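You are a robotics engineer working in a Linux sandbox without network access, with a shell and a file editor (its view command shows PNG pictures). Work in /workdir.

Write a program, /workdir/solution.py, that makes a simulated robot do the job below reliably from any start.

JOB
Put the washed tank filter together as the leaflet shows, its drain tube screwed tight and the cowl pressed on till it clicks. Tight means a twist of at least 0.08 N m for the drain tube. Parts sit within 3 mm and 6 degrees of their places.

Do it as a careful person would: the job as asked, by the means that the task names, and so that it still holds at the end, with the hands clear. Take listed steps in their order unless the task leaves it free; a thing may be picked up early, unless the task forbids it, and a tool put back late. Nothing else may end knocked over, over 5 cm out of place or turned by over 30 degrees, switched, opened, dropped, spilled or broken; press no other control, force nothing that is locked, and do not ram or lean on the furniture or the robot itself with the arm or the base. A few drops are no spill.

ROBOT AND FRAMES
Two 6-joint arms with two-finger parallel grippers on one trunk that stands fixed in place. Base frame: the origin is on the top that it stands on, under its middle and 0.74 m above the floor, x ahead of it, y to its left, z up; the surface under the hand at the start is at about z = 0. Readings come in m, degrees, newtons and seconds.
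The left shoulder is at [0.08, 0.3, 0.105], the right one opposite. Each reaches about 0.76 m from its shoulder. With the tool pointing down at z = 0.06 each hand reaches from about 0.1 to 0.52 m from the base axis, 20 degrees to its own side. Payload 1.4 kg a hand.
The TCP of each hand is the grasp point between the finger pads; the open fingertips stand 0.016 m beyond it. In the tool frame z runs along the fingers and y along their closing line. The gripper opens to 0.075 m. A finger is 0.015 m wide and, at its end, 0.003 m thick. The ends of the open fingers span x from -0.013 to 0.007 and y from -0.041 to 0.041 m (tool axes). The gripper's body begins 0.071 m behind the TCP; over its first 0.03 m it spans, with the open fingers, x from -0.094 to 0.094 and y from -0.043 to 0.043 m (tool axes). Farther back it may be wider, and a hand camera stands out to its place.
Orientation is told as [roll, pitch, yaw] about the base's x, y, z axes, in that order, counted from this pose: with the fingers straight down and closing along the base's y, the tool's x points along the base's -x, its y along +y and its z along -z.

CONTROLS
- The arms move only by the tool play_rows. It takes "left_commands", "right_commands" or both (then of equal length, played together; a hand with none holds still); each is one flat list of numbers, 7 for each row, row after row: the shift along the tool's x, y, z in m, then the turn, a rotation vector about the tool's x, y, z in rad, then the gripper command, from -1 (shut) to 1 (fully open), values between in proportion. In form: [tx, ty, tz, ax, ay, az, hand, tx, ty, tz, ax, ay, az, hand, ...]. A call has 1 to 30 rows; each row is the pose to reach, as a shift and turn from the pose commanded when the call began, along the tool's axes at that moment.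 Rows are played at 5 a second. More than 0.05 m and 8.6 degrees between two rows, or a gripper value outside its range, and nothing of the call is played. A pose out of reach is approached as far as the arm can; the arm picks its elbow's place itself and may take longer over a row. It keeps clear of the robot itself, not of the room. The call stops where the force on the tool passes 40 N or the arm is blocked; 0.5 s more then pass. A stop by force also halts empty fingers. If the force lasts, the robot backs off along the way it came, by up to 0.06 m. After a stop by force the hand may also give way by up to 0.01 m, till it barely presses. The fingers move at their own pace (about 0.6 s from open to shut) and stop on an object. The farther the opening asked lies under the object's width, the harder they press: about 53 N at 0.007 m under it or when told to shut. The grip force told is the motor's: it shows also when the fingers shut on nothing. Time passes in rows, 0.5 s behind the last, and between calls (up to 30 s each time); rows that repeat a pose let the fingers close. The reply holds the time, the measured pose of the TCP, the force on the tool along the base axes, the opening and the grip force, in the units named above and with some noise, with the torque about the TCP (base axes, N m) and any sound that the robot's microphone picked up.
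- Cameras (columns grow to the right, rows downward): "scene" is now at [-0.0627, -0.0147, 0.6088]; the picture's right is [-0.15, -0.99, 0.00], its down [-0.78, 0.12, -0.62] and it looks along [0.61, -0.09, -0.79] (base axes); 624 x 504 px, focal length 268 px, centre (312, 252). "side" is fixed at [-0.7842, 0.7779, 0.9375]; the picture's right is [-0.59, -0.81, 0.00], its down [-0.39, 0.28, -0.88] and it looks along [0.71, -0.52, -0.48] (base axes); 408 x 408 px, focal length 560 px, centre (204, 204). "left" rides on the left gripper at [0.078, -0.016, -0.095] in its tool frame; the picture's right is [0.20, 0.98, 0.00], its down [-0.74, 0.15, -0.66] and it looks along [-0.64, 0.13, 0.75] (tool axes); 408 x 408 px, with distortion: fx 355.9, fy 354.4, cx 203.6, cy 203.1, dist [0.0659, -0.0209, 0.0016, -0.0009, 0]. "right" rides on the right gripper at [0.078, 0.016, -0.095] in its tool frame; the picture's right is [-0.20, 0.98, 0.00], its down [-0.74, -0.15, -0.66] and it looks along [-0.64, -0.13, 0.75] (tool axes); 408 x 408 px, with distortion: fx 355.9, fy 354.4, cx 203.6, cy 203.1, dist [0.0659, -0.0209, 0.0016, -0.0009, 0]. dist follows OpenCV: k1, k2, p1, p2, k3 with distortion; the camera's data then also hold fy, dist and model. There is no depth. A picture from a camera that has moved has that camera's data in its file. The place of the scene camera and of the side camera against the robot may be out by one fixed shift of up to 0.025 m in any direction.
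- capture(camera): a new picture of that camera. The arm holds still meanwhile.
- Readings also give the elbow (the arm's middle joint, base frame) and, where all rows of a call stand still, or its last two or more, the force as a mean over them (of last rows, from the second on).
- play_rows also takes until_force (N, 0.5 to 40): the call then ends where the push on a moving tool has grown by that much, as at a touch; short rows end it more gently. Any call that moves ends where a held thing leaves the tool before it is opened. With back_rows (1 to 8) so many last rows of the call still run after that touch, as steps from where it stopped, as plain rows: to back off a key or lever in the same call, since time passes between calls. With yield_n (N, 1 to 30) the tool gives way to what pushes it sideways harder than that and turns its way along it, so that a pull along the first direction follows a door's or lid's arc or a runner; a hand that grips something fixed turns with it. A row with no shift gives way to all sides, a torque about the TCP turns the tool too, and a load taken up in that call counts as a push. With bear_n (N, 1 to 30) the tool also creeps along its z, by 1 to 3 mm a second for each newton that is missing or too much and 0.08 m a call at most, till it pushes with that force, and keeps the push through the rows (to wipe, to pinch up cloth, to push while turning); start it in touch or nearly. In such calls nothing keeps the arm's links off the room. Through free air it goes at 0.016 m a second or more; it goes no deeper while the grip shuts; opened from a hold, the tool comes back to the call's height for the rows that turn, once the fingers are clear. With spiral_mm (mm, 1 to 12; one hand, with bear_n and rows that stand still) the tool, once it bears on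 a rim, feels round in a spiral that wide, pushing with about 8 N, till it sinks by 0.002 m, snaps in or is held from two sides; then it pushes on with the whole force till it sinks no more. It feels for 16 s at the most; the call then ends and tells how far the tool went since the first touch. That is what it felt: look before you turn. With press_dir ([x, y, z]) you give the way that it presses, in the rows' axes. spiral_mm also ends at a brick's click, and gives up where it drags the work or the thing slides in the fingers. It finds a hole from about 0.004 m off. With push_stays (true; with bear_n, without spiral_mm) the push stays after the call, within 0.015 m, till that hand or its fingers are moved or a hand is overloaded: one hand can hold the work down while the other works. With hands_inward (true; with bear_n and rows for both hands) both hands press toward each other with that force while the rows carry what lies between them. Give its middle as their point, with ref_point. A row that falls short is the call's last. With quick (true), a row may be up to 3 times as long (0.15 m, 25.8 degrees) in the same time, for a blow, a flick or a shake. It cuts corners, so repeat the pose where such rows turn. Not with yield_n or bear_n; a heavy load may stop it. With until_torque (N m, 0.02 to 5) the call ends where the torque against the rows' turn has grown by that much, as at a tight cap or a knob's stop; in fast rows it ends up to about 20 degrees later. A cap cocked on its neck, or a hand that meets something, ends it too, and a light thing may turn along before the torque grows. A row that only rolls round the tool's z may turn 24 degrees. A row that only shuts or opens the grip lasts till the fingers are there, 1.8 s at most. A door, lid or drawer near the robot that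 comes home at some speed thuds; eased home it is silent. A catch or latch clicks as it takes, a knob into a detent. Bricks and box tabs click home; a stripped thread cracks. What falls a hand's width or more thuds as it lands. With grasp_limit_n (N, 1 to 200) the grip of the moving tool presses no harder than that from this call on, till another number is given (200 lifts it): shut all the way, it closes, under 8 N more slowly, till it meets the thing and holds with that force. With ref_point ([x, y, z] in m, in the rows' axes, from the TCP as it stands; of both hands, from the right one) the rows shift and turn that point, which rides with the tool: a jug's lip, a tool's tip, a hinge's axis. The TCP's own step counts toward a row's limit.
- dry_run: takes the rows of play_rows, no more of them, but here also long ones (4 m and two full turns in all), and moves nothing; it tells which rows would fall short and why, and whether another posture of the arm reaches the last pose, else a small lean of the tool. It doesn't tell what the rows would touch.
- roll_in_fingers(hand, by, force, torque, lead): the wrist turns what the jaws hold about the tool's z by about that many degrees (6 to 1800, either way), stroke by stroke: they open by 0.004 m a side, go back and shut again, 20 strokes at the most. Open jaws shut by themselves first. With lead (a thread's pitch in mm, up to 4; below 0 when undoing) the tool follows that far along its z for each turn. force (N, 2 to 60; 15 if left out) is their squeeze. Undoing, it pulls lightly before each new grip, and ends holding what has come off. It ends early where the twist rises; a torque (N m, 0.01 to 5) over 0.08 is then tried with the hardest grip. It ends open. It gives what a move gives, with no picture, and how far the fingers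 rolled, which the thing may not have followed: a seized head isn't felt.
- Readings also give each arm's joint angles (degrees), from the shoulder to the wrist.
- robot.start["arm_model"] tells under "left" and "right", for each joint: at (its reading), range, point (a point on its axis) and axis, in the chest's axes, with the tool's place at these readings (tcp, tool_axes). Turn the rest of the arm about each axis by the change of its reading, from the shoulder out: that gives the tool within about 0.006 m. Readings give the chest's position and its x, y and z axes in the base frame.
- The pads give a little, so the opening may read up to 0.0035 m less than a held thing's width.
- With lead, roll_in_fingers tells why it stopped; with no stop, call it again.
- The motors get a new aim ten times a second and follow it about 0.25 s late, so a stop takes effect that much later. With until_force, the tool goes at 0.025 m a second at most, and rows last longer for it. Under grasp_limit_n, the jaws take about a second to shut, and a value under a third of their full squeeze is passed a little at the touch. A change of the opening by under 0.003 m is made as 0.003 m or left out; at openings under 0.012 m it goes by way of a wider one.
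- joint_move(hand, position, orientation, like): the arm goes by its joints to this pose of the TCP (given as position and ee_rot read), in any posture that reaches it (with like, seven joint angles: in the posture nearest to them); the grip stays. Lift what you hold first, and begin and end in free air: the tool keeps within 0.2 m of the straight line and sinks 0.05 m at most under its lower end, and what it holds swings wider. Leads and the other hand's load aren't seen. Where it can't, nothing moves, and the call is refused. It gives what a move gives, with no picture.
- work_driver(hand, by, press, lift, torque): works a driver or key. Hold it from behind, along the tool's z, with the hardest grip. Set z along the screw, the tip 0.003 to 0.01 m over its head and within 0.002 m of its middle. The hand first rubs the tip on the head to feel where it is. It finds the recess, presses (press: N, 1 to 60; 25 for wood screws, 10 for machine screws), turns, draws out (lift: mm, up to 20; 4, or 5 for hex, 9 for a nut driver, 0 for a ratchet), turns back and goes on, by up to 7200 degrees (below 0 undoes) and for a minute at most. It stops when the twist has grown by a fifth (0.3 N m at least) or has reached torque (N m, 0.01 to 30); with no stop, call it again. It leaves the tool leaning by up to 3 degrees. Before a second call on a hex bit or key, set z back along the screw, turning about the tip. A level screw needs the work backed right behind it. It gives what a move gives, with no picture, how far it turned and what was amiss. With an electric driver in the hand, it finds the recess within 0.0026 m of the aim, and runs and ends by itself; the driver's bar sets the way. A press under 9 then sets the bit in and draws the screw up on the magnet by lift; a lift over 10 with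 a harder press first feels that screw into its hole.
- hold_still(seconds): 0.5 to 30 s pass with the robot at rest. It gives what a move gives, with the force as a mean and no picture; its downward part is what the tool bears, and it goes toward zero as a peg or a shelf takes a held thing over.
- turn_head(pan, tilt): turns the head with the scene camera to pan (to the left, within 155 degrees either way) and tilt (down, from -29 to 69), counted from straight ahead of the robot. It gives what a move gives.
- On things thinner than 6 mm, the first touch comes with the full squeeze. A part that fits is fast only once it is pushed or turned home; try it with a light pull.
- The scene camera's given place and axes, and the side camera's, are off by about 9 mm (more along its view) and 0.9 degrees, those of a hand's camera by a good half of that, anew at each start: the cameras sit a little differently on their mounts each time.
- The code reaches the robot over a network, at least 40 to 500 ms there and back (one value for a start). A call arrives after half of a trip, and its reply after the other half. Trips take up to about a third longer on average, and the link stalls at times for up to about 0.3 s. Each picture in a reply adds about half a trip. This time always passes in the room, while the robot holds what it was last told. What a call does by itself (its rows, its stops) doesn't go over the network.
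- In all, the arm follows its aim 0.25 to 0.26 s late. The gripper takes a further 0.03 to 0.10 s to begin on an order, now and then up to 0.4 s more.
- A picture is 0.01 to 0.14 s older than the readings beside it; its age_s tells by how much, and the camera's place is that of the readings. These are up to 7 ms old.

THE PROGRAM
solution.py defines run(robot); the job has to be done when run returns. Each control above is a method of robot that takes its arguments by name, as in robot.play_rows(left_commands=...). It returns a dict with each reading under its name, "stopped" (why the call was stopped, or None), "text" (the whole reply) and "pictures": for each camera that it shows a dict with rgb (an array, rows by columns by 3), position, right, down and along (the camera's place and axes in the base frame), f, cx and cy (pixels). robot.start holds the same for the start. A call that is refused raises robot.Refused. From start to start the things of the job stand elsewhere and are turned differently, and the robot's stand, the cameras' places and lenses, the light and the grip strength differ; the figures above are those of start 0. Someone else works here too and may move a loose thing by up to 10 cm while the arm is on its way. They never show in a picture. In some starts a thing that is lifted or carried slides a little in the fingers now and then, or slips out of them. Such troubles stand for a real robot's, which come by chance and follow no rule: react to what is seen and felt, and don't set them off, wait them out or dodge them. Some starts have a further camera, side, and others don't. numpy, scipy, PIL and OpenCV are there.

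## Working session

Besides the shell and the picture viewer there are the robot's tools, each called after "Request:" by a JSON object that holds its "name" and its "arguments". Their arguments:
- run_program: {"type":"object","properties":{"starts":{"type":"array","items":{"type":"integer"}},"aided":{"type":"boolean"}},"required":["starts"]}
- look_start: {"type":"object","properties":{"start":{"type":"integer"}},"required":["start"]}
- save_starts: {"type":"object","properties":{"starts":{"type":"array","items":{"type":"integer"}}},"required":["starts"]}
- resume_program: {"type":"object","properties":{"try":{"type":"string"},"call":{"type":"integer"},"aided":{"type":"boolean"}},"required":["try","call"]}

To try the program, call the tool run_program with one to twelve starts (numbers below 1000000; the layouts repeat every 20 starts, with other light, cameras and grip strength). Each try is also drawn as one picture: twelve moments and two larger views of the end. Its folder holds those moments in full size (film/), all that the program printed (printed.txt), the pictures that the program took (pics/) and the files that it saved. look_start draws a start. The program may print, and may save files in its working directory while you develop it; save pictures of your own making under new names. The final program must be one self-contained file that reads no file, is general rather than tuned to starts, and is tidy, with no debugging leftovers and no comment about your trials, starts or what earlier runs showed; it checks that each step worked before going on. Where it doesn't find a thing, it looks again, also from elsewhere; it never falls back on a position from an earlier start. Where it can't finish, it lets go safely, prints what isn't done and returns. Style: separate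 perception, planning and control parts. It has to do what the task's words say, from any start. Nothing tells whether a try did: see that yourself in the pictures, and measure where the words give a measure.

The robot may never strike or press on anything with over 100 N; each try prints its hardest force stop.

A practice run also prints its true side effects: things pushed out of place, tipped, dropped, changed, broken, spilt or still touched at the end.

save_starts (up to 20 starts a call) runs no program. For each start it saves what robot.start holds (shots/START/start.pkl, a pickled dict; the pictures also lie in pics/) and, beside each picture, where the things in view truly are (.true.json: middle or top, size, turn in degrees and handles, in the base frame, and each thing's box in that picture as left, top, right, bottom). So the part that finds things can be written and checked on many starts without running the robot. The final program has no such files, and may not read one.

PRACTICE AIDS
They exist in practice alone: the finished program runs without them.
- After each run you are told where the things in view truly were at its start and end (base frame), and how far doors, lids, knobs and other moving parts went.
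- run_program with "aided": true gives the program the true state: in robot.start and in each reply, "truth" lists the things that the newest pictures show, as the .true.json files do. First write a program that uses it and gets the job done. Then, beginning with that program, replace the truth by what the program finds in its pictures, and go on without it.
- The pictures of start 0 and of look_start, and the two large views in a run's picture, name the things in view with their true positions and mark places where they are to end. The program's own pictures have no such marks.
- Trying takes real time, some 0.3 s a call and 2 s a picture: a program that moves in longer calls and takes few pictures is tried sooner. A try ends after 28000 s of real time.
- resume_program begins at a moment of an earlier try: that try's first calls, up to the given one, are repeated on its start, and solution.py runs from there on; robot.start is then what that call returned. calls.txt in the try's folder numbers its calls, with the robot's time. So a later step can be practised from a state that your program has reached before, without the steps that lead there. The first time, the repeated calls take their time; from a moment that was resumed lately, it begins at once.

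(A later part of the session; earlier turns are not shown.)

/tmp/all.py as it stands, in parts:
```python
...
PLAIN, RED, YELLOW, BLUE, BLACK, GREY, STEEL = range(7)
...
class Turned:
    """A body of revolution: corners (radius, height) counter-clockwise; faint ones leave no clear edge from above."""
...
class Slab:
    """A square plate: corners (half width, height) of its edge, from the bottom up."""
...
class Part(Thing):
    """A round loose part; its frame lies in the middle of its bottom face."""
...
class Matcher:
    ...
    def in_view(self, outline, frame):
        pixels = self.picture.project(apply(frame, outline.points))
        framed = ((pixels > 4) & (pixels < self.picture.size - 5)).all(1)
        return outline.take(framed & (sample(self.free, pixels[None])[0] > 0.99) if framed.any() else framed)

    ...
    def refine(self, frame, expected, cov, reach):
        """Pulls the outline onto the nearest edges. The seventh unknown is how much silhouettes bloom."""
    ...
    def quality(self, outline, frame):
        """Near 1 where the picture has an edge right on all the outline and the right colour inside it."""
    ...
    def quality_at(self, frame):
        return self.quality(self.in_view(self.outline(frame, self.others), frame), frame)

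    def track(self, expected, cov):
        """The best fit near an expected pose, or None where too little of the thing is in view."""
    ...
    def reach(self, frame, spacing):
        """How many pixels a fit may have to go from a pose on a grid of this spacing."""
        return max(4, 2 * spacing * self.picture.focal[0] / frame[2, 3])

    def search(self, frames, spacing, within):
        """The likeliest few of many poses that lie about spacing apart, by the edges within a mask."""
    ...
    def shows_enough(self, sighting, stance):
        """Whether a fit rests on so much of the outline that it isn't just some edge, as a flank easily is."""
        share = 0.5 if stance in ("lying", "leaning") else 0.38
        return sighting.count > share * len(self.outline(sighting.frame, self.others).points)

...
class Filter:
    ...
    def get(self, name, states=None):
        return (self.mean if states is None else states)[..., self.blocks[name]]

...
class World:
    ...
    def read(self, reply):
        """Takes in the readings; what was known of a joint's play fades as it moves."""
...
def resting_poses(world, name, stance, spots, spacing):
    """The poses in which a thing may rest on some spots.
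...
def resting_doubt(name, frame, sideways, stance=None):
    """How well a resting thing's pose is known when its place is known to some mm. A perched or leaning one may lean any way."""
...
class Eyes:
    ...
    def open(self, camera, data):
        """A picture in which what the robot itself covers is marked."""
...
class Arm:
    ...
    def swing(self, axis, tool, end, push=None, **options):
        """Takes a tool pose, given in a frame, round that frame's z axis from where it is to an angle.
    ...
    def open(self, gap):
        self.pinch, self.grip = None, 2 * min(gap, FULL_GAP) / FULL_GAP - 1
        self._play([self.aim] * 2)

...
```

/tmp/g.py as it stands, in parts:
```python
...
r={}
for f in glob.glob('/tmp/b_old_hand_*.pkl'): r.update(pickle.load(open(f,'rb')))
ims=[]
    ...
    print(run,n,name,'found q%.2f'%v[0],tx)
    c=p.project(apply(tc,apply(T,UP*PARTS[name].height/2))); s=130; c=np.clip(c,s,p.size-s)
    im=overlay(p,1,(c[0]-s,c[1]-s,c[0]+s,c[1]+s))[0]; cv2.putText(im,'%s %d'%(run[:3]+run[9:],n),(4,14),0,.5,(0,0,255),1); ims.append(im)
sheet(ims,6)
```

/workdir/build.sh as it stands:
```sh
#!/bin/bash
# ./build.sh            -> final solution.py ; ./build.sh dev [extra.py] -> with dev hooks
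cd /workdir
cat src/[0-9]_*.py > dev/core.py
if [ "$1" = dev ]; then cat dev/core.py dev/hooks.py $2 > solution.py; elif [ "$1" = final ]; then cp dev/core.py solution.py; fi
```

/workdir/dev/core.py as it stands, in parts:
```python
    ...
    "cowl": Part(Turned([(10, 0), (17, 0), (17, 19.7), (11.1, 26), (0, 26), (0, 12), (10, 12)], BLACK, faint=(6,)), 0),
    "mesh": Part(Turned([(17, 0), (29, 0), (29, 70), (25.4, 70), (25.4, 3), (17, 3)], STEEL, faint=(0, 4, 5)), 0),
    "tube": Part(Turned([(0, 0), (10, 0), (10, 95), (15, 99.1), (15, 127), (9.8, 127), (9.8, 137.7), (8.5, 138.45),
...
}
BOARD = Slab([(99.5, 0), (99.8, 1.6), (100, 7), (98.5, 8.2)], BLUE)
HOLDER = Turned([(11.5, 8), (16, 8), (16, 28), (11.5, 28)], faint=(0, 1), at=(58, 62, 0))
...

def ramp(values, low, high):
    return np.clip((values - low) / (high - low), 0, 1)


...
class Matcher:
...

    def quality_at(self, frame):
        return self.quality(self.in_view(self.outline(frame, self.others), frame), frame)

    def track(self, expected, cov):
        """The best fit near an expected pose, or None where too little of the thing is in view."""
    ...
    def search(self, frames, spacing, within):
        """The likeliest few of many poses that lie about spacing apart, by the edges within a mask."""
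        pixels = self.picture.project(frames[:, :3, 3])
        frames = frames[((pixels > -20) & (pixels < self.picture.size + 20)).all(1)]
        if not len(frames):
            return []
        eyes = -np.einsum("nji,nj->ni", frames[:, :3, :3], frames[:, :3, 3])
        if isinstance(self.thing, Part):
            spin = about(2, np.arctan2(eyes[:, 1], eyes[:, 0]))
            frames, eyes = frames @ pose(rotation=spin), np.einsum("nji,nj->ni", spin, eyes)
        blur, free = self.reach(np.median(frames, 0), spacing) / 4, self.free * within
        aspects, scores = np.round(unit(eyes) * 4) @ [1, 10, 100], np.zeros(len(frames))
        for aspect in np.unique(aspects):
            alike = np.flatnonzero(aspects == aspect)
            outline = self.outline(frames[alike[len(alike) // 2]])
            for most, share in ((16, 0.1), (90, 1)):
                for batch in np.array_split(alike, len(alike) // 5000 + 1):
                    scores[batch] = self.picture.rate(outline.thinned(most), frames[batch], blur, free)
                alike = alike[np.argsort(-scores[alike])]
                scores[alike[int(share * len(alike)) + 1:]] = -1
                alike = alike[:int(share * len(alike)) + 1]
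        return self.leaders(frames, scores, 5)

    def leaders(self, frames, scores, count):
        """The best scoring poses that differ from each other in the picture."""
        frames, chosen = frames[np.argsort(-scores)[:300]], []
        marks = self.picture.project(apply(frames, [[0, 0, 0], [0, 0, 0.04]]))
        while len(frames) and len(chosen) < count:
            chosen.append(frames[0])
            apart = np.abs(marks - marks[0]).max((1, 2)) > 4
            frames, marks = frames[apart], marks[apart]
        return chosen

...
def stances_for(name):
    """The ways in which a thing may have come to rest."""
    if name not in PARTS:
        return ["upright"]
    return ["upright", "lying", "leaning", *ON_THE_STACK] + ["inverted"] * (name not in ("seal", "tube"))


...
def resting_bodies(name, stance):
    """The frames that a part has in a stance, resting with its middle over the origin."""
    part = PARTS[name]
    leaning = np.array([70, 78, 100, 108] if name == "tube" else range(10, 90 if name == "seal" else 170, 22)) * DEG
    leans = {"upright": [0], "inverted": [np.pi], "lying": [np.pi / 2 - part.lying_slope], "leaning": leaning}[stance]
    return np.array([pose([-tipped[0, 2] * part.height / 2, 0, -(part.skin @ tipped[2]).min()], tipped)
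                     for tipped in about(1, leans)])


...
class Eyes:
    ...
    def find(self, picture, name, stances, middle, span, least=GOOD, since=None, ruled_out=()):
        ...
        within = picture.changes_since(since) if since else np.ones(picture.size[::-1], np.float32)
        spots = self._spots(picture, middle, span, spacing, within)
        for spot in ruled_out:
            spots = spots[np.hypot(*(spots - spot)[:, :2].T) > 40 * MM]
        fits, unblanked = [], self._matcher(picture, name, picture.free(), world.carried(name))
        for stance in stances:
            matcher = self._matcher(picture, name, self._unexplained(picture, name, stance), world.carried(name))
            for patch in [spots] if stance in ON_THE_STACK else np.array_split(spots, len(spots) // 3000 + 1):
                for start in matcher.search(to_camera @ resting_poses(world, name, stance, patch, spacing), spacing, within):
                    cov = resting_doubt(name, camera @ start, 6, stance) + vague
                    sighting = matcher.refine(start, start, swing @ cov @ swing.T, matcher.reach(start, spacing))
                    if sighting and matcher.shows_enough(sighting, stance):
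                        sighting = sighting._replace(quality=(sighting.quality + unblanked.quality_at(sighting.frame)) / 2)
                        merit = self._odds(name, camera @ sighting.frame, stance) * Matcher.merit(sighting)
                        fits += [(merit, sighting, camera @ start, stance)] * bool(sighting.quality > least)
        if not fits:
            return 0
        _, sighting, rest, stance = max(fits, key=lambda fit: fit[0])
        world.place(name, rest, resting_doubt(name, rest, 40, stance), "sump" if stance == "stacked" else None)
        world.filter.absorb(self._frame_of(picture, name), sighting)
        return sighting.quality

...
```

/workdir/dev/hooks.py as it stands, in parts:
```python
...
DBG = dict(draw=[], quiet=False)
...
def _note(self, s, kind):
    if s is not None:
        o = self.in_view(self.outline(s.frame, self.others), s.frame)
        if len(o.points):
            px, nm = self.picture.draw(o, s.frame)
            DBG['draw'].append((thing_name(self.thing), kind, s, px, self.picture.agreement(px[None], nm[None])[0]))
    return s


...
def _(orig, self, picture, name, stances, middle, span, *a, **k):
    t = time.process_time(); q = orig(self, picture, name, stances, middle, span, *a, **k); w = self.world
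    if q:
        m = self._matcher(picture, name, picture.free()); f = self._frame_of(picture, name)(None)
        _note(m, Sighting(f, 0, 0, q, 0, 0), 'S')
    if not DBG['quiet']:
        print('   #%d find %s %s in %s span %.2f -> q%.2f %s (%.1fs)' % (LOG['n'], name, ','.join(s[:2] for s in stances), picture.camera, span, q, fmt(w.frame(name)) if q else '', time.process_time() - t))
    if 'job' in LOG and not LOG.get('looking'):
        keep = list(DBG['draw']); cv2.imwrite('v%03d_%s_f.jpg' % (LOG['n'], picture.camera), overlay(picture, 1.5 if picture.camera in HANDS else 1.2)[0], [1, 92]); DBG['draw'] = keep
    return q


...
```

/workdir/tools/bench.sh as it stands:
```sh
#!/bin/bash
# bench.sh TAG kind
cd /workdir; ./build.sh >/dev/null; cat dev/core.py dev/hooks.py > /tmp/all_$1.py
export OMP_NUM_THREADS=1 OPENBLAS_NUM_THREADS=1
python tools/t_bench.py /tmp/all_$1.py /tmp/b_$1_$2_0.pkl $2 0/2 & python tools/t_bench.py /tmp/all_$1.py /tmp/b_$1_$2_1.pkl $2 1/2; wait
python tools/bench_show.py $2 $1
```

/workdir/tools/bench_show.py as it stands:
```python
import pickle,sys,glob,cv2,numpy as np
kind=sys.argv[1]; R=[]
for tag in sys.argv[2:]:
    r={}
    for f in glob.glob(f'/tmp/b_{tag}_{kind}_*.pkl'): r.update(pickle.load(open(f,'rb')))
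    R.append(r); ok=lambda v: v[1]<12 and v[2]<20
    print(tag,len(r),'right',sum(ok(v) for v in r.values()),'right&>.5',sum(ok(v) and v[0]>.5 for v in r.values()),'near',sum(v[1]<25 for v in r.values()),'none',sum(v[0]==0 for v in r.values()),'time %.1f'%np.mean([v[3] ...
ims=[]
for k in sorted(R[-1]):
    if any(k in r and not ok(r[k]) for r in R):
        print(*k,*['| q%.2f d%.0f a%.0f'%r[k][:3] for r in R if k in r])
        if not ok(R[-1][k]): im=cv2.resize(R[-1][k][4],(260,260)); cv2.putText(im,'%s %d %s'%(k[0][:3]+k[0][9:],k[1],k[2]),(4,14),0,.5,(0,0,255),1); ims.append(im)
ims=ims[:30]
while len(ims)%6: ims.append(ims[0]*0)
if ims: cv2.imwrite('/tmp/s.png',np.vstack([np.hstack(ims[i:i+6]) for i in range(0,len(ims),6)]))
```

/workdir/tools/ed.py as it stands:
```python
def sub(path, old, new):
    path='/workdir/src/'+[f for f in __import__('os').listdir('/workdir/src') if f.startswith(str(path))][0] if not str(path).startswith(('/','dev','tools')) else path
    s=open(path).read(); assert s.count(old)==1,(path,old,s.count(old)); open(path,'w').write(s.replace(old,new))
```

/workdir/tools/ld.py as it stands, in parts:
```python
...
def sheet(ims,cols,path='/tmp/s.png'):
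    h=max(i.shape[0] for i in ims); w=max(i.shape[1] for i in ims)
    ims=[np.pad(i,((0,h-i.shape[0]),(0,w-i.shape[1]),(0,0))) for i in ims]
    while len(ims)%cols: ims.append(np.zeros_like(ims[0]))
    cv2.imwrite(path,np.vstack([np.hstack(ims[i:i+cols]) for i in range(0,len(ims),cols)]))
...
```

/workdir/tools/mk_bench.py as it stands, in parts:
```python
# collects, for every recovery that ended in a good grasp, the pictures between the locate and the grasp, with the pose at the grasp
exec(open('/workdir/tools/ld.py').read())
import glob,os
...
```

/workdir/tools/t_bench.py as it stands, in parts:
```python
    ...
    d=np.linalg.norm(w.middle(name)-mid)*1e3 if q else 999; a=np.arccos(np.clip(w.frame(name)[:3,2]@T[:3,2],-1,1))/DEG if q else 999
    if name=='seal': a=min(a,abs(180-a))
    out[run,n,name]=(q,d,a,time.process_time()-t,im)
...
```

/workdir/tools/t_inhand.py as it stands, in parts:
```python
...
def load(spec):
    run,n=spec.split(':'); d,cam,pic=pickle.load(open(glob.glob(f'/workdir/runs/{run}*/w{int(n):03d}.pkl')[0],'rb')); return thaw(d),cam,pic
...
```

View /tmp/s.png

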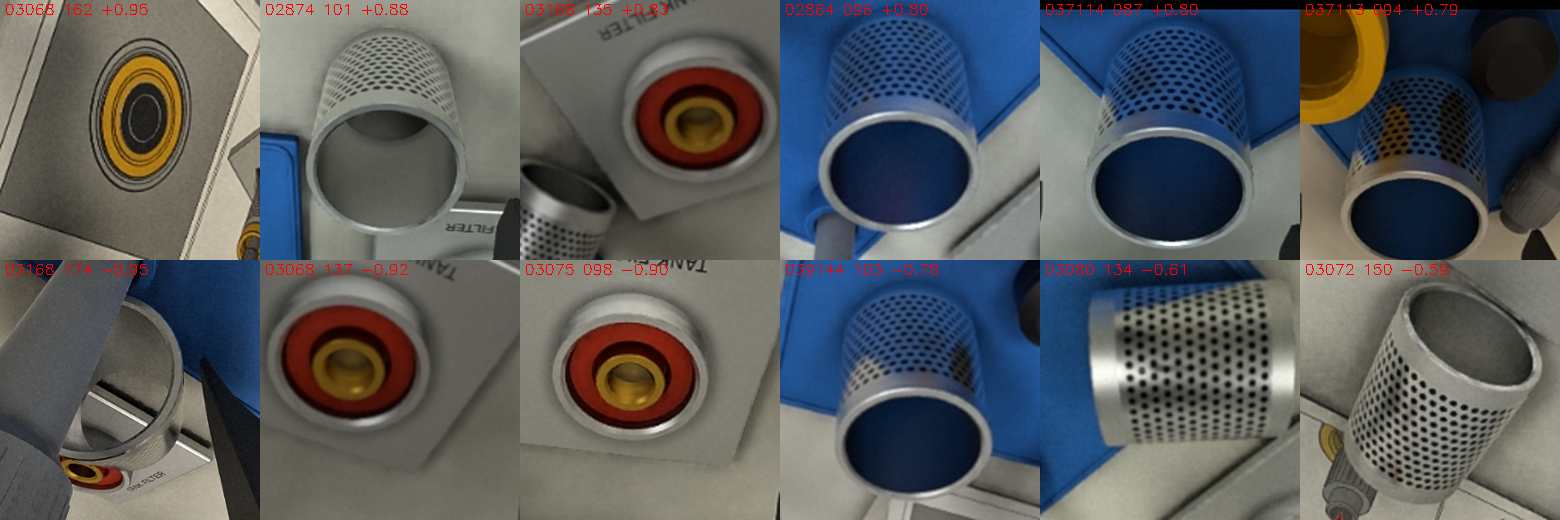

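```bash
cd /workdir && cat > /tmp/m2.py <<'E'
exec(open('/workdir/tools/ld.py').read())
ims=[]
for run,n,box in (('031_start68',174,None),('031_start68',176,None),('030_start75',179,None),('030_start75',181,None),('030_start80',134,None),('028_start74',101,None)):
    import glob
    fs=[f for f in sorted(glob.glob(f'/workdir/runs/{run}/w*.pkl')) if int(f[-7:-4])>=n]
    b,cam,pic=pickle.load(open(fs[0],'rb')); im=np.asarray(pic['rgb'])[:,:,::-1]
    im=np.clip(im*1.25,0,255).astype(np.uint8)
    im=cv2.resize(im[0:300,50:350],(600,600),interpolation=cv2.INTER_CUBIC); cv2.putText(im,run+fs[0][-8:-4],(4,14),0,.5,(0,0,255),1); ims.append(im)
sheet(ims,3)
E
python /tmp/m2.py; python - <<'E'
import json
print(json.dumps(json.load(open('/workdir/shots/5/pics/000_scene.true.json')))[:2500])
E
```

```text
{"time_s": 0.0, "things": [{"name": "sump seal", "centre": [0.273, -0.03, 0.013], "size": [0.058, 0.058, 0.01], "yaw": 90.0, "tilt": 0, "foot_top_z": [0.008, 0.018], "box": [351, 328, 376, 353]}, {"name": "mesh filter", "centre": [0.375, -0.132, 0.043], "size": [0.058, 0.058, 0.07], "yaw": 90.0, "tilt": 0, "foot_top_z": [0.008, 0.078], "box": [395, 289, 427, 324]}, {"name": "crumb basket", "centre": [0.273, -0.132, 0.034], "size": [0.058, 0.058, 0.051], "yaw": 90.0, "tilt": 0, "foot_top_z": [0.008, 0.059], "box": [396, 329, 426, 361]}, {"name": "drain tube", "centre": [0.383, -0.018, 0.077], "size": [0.03, 0.03, 0.138], "yaw": 90.0, "tilt": 0, "foot_top_z": [0.008, 0.146], "box": [360, 267, 377, 302]}, {"name": "tube cowl", "centre": [0.325, -0.075, 0.021], "size": [0.034, 0.034, 0.026], "yaw": 90.0, "tilt": 0, "foot_top_z": [0.008, 0.034], "box": [376, 316, 392, 332]}, {"name": "filter sump", "centre": [0.325, 0.13, 0.014], "size": [0.13, 0.13, 0.028], "yaw": -90.0, "tilt":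 0, "foot_top_z": [0.0, 0.028], "box": [274, 284, 333, 337]}, {"name": "blue filter board", "centre": [0.325, -0.08, 0.014], "size": [0.2, 0.2, 0.028], "yaw": -90.0, "tilt": 0, "foot_top_z": [0.0, 0.028], "box": [339, 287, 428, 378]}, {"name": "leaflet", "centre": [0.573, 0.089, 0.133], "size": [0.42, 0.193, 0.265], "yaw": -83.0, "tilt": 0, "foot_top_z": [0.0, 0.265], "box": [267, 160, 425, 277]}, {"name": "amber water glass", "centre": [0.348, -0.584, 0.041], "size": [0.058, 0.058, 0.074], "yaw": 90.0, "tilt": 180, "foot_top_z": [0.004, 0.078]}, {"name": "wash jet", "centre": [0.326, 0.6, 0.023], "size": [0.019, 0.019, 0.026], "yaw": 90.0, "tilt": 0, "foot_top_z": [0.01, 0.036], "box": [144, 266, 150, 274]}, {"name": "wash jet", "centre": [0.264, 0.6, 0.023], "size": [0.019, 0.019, 0.026], "yaw": 90.0, "tilt": 0, "foot_top_z": [0.01, 0.036], "box": [129, 283, 139, 292]}, {"name": "blue jet board", "centre": [0.295, 0.63, 0.01], "size": [0.125, 0.25, 0.019], "yaw": -90.0, "tilt": 0, "foot_top_z": [0.0, 0.019], "box": [83, 253, 155, 325]}, {"name": "wash jet", "centre": [0.202, 0.6, 0.023], "size": [0.019, 0.019, 0.026], "yaw": 90.0, "tilt": 0, "foot_top_z": [0.01, 0.036], "box": [112, 302, 123, 311]}, {"name": "wash jet", "centre": [0.326, 0.66, 0.023], "size": [0.019, 0.019, 0.026], "yaw": 90.0, "tilt": 0, "foot_top_z": [0.01, 0.036], "box": [126, 263, 135, 270]}, {"name": "green water glass", "centre": [0.152, -0.584, 0.044], "size": [0.058, 0.058, 0.08], "yaw": 90.0, "tilt": 180, "fo
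```

View /tmp/s.png

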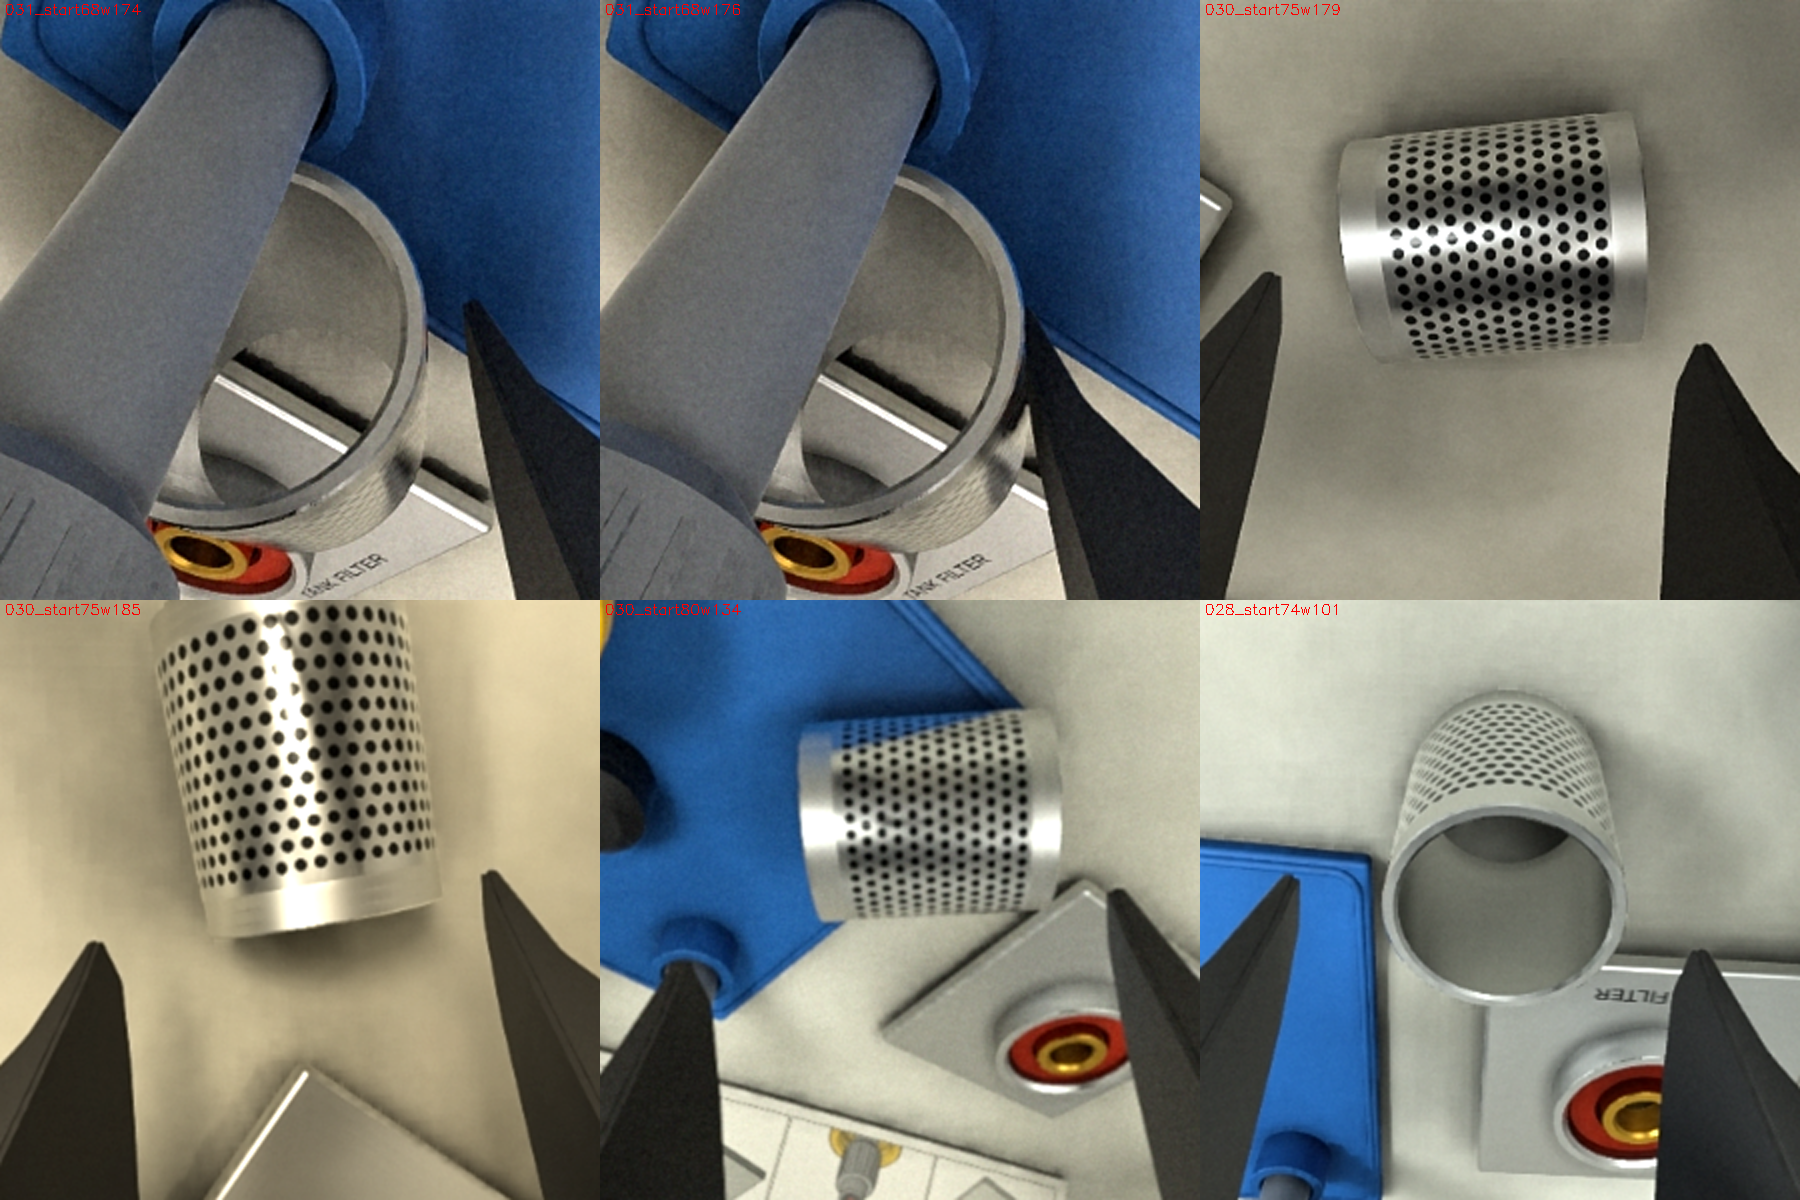

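```bash
cd /workdir && cat tools/ed.py
python - <<'E'
exec(open('/workdir/tools/ed.py').read())
sub(2,'''Part(Turned([(17, 0), (29, 0), (29, 70), (25.4, 70), (25.4, 3), (17, 3)], STEEL, faint=(0, 4, 5)), 0),''','''Part(Turned([(25.4, 0), (29, 0), (29, 70), (25.4, 70)], STEEL, faint=(0,)), 0),''')
sub(2,'''BOARD = Slab(''','''REVERSIBLE = ("seal", "mesh")
BOARD = Slab(''')
sub(3,'''["inverted"] * (name not in ("seal", "tube"))''','''["inverted"] * (name not in (*REVERSIBLE, "tube"))''')
sub(3,'''range(10, 90 if name == "seal" else 170, 22)''','''range(10, 90 if name in REVERSIBLE else 170, 22)''')
E
sed -i "s/if name=='seal': a=min/if name in ('seal','mesh'): a=min/" tools/t_bench.py
time tools/bench.sh sym hand | head -1
```

```text
def sub(path, old, new):
    path='/workdir/src/'+[f for f in __import__('os').listdir('/workdir/src') if f.startswith(str(path))][0] if not str(path).startswith(('/','dev','tools')) else path
    s=open(path).read(); assert s.count(old)==1,(path,old,s.count(old)); open(path,'w').write(s.replace(old,new))
sym 137 right 107 right&>.5 101 near 113 none 17 time 1.3
real	2m8.416s
user	3m41.371s
sys	0m1.750s
```

```bash
cd /workdir && cp -r src /tmp/src_sym && python - <<'E'
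exec(open('/workdir/tools/ed.py').read())
sub(3,'''        return self.leaders(frames, scores, 5)

    def leaders(self, frames, scores, count):
        """The best scoring poses that differ from each other in the picture."""
        frames, chosen = frames[np.argsort(-scores)[:300]], []''','''        return self.leaders(frames, scores, int(ENV("N", 10)), max(4, ENV("SEP", 3) * blur))

    def leaders(self, frames, scores, count, separation=4):
        """The best scoring poses that lie some pixels apart in the picture."""
        frames, chosen = frames[np.argsort(-scores)[:100 * count]], []''')
sub(3,'''apart = np.abs(marks - marks[0]).max((1, 2)) > 4''','''apart = np.abs(marks - marks[0]).max((1, 2)) > separation''')
sub(3,'''                    sighting = matcher.refine(start, start, swing @ cov @ swing.T, matcher.reach(start, spacing))
                    if sighting and matcher.shows_enough(sighting, stance):
                        sighting = sighting._replace(quality=(sighting.quality + unblanked.quality_at(sighting.frame)) / 2)
''','''                    if ENV("TRACK", 1):
                        cov = resting_doubt(name, camera @ start, ENV("DOUBT", 3), stance) + vague
                        sighting = unblanked.track(start, swing @ cov @ swing.T)
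                    else:
                        sighting = unblanked.refine(start, start, swing @ cov @ swing.T, matcher.reach(start, spacing))
                    if sighting and unblanked.shows_enough(sighting, stance):
                        sighting = sighting._replace(quality=(sighting.quality + matcher.quality_at(sighting.frame)) / 2)
''')
sub(3,'''    def quality_at(self, frame):
        return self.quality(self.in_view(self.outline(frame, self.others), frame), frame)
''','''    def quality_at(self, frame):
        outline = self.in_view(self.outline(frame, self.others), frame)
        return self.quality(outline, frame) if len(outline.points) >= self.FEWEST_POINTS else 0
''')
sub(3,'''def ramp(''','''def ENV(key, default):
    import os
    return float(os.environ.get(key, default))


def ramp(''')
E
time TRACK=0 tools/bench.sh r10 hand | head -1; time tools/bench.sh t10 hand | head -40
```

```text
r10 137 right 122 right&>.5 112 near 126 none 6 time 1.7
t10 137 right 126 right&>.5 123 near 131 none 2 time 3.5
028_start60 96 mesh | q0.72 d20 a89
028_start60 280 tube | q0.53 d31 a23
028_start73 123 mesh | q0.00 d999 a819
030_start71 204 tube | q0.58 d24 a40
030_start78 108 mesh | q0.42 d14 a2
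031_start68 161 mesh | q0.51 d41 a46
037_start116 315 tube | q0.51 d17 a20
038_start133 200 tube | q0.50 d15 a17
038_start133 215 tube | q0.66 d25 a22
038_start133 217 tube | q0.49 d61 a154
039_start138 203 tube | q0.00 d999 a999
real	2m38.770s
user	4m36.321s
sys	0m1.749s

real	5m23.605s
user	8m39.896s
sys	0m3.142s
```

View /tmp/s.png

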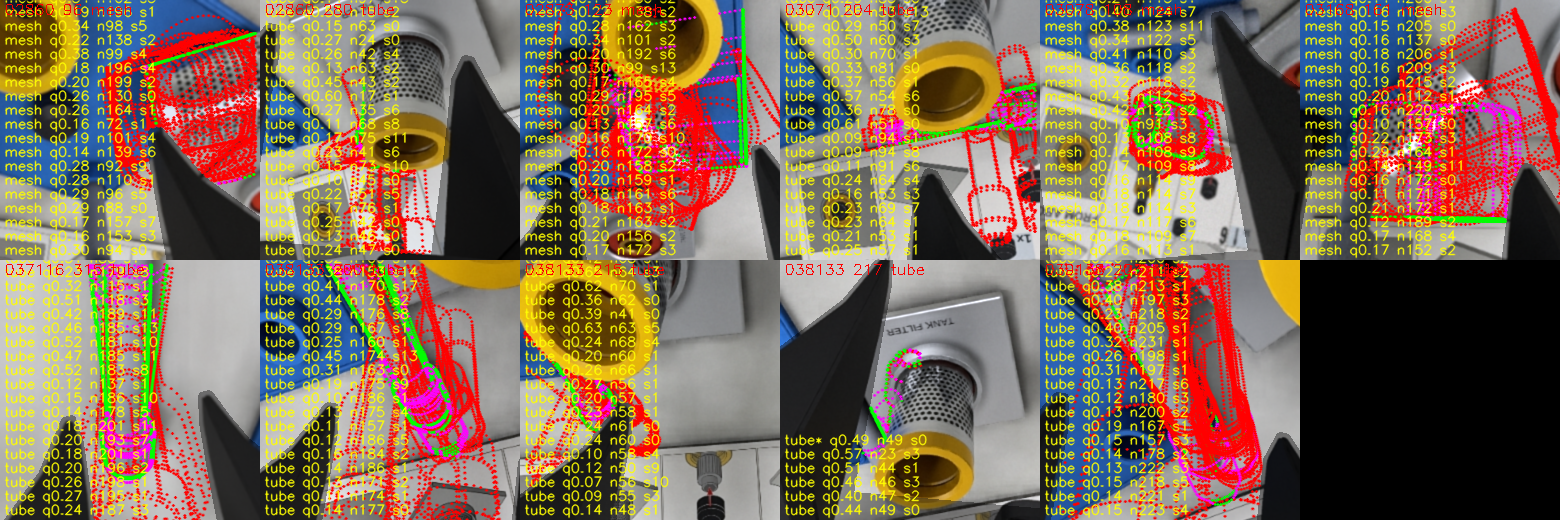

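```bash
cd /workdir && python - <<'E'
exec(open('/workdir/tools/ed.py').read())
sub('dev/hooks.py','''    t = time.process_time(); q = orig(self, picture, name, stances, middle, span, *a, **k); w = self.world
''','''    n = len(DBG['draw']); DBG['mute'] = True
    t = time.process_time(); q = orig(self, picture, name, stances, middle, span, *a, **k); w = self.world
    DBG['mute'] = False
''')
sub('dev/hooks.py','''    if s is not None:
        o =''','''    if s is not None and not DBG.get('mute'):
        o =''')
sub(3,'''                for start in matcher.search(to_camera @ resting_poses(world, name, stance, patch, spacing), spacing, within):''','''                for start in unblanked.search(to_camera @ resting_poses(world, name, stance, patch, spacing), spacing, within * (ENV("SOFT", .5) + matcher.free)):''')
E
time tools/bench.sh s10 hand | head -40
```

```text
s10 137 right 128 right&>.5 125 near 133 none 2 time 3.4
028_start60 96 mesh | q0.72 d20 a89
028_start60 280 tube | q0.00 d999 a999
028_start73 123 mesh | q0.00 d999 a819
030_start71 204 tube | q0.58 d24 a40
030_start78 108 mesh | q0.42 d14 a2
031_start68 161 mesh | q0.51 d41 a46
037_start116 315 tube | q0.51 d17 a20
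038_start133 200 tube | q0.50 d15 a17
038_start133 217 tube | q0.49 d61 a154
real	5m2.835s
user	8m31.299s
sys	0m2.924s
```

View /tmp/s.png

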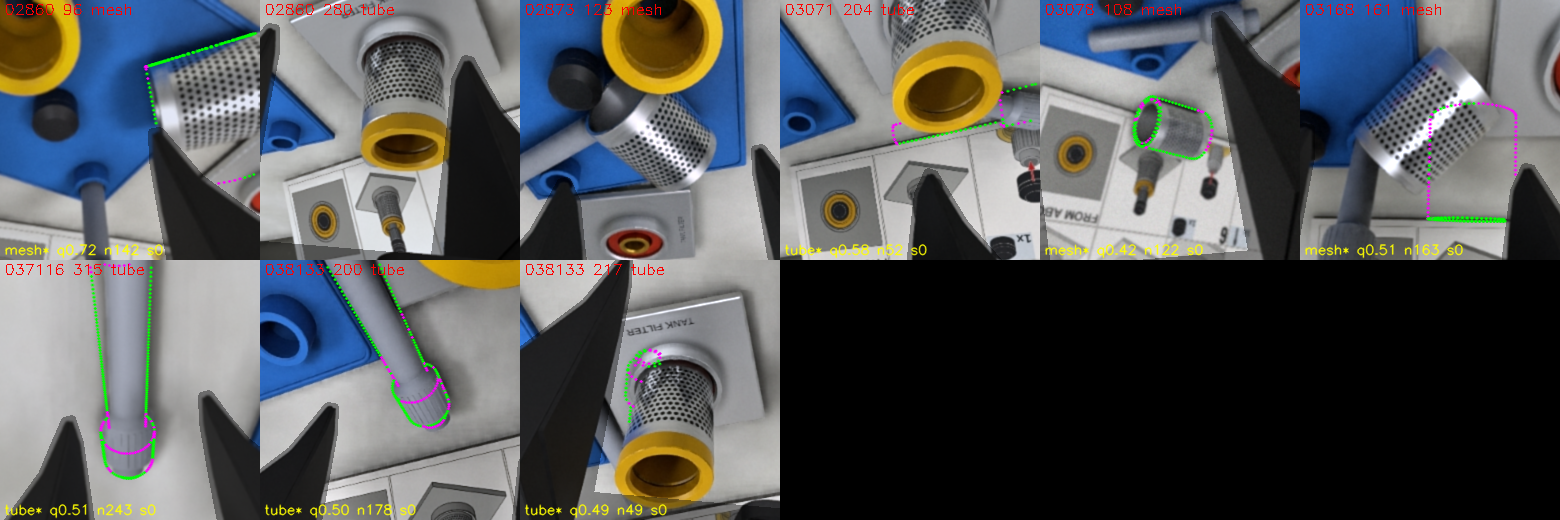

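```bash
cd /workdir && export OMP_NUM_THREADS=1 OPENBLAS_NUM_THREADS=1; cp /tmp/all_sym.py /tmp/all_symx.py; (time (python tools/t_bench.py /tmp/all_sym.py /tmp/b_sym_scene_0.pkl scene 0/2 & python tools/t_bench.py /tmp/all_sym.py /tmp/b_sym_scene_1.pkl scene 1/2; wait)) 2>&1 | grep real; python tools/bench_show.py scene sym
```

```text
real	6m0.655s
sym 56 right 38 right&>.5 34 near 43 none 8 time 9.7
026_start47 175 tube | q0.00 d999 a999
028_start60 278 tube | q0.41 d125 a140
028_start62 123 basket | q0.77 d18 a3
028_start62 226 tube | q0.47 d152 a127
028_start68 444 cowl | q0.67 d7 a89
028_start73 114 mesh | q0.41 d148 a84
028_start74 160 basket | q0.79 d13 a2
030_start71 191 tube | q0.40 d190 a145
030_start78 101 mesh | q0.46 d17 a8
030_start82 80 seal | q0.00 d999 a819
031_start68 157 mesh | q0.00 d999 a819
032_start72 101 mesh | q0.00 d999 a819
033_start77 133 basket | q0.00 d999 a999
034_start75 278 tube | q0.00 d999 a999
035_start79 369 cowl | q0.00 d999 a999
037_start116 466 tube | q0.55 d74 a86
039_start144 195 tube | q0.00 d999 a999
039_start153 116 mesh | q0.58 d5 a55
```

```bash
cd /workdir && time tools/bench.sh s10 scene
```

```text
s10 56 right 38 right&>.5 36 near 44 none 6 time 12.3
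026_start47 175 tube | q0.00 d999 a999
028_start60 278 tube | q0.48 d23 a3
028_start62 123 basket | q0.77 d17 a3
028_start65 295 tube | q0.56 d37 a176
028_start73 114 mesh | q0.46 d148 a82
028_start74 160 basket | q0.79 d13 a2
030_start71 191 tube | q0.44 d187 a146
030_start78 101 mesh | q0.53 d204 a87
030_start78 196 basket | q0.48 d3 a34
030_start82 80 seal | q0.76 d2 a20
031_start68 157 mesh | q0.00 d999 a819
032_start72 101 mesh | q0.00 d999 a819
033_start77 133 basket | q0.00 d999 a999
034_start75 278 tube | q0.00 d999 a999
035_start79 369 cowl | q0.00 d999 a999
037_start113 90 mesh | q0.63 d67 a88
037_start116 466 tube | q0.55 d15 a5
039_start144 195 tube | q0.40 d195 a37
real	7m31.551s
user	11m24.914s
sys	0m19.582s
```

View /tmp/s.png

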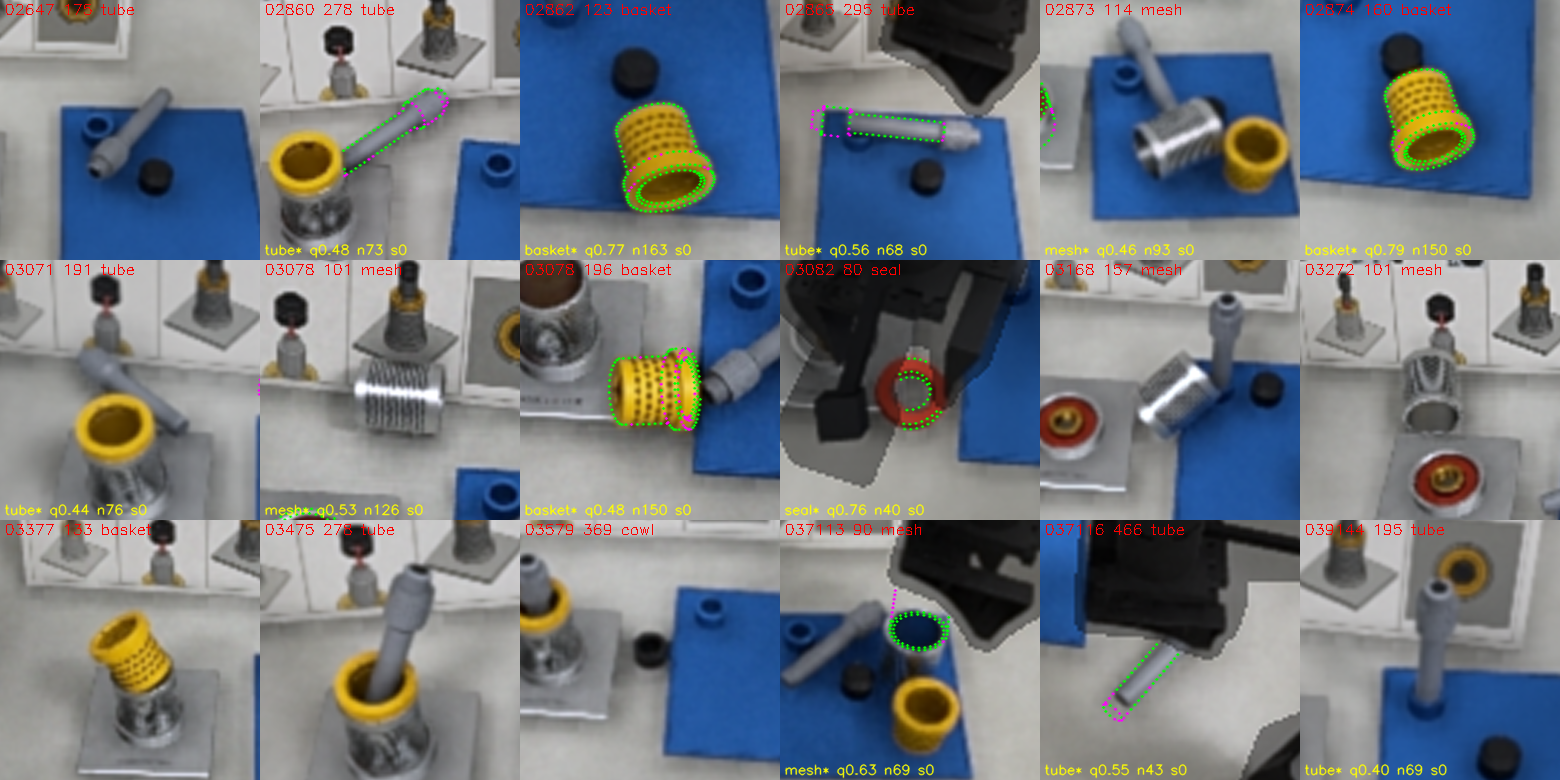

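```bash
cd /workdir && sed -e "s#/tmp/b_old_hand_#/tmp/b_s10_scene_#" -e "s/s=130; c=np.clip/s=45; c=np.clip/" -e "s/overlay(p,1,/overlay(p,130\/45,/" /tmp/g.py > /tmp/g2.py && python /tmp/g2.py
```

```text
026_start47 175 tube found q0.00  | u0.73 b0.73 share 1.00/0.87 d0 | u0.41 b0.46 share 1.00/0.74 d1
028_start60 278 tube found q0.48  | u0.45 b0.43 share 0.99/0.88 d3 | u0.37 b0.37 share 1.00/1.00 d27
028_start62 123 basket found q0.77  | u0.77 b0.76 share 0.99/0.73 d17 | u0.46 b0.42 share 0.99/0.82 d21
028_start65 295 tube found q0.56  | u0.51 b0.59 share 1.00/0.49 d6 | u0.43 b0.31 share 1.00/0.44 d10
028_start73 114 mesh found q0.46  | u0.53 b0.54 share 1.00/0.78 d8 | u0.53 b0.50 share 1.00/0.79 d8
028_start74 160 basket found q0.79  | u0.79 b0.77 share 1.01/0.95 d11 | u0.46 b0.42 share 1.00/0.92 d9
030_start71 191 tube found q0.44  | u0.43 b0.45 share 1.00/0.79 d0 | u0.34 b0.34 share 1.00/0.95 d22
030_start78 101 mesh found q0.53  | u0.43 b0.43 share 0.99/1.00 d10 | u0.51 b0.51 share 1.00/1.00 d9
030_start78 196 basket found q0.48  | u0.61 b0.57 share 1.00/0.70 d1 | u0.50 b0.56 share 1.00/0.48 d3
030_start82 80 seal found q0.76  | u0.91 b0.92 share 0.48/0.35 d1 | u0.91 b0.92 share 0.48/0.35 d1
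031_start68 157 mesh found q0.00  | u0.57 b0.74 share 1.00/0.27 d5 | u0.57 b0.74 share 1.00/0.28 d4
032_start72 101 mesh found q0.00  | u0.52 b0.54 share 1.00/0.78 d2 | u0.45 b0.47 share 0.99/0.74 d7
033_start77 133 basket found q0.00  | u0.62 b0.68 share 1.00/0.73 d2 | u0.48 b0.43 share 1.00/0.54 d1
034_start75 278 tube found q0.00  | u0.58 b0.60 share 1.00/0.78 d2 | u0.44 b0.44 share 0.99/0.64 d4
035_start79 369 cowl found q0.00  | u0.67 b0.74 share 1.00/0.89 d2 | u0.70 b0.80 share 1.00/0.86 d3
037_start113 90 mesh found q0.63  | u0.54 b0.51 share 1.00/0.40 d6 | u0.60 b0.55 share 1.00/0.39 d11
037_start116 466 tube found q0.55  | u0.71 b0.71 share 0.45/0.45 d5 | u0.47 b0.47 share 0.70/0.70 d4
039_start144 195 tube found q0.40  | u0.49 b0.47 share 1.00/0.86 d2 | u0.41 b0.43 share 0.98/0.83 d5
```

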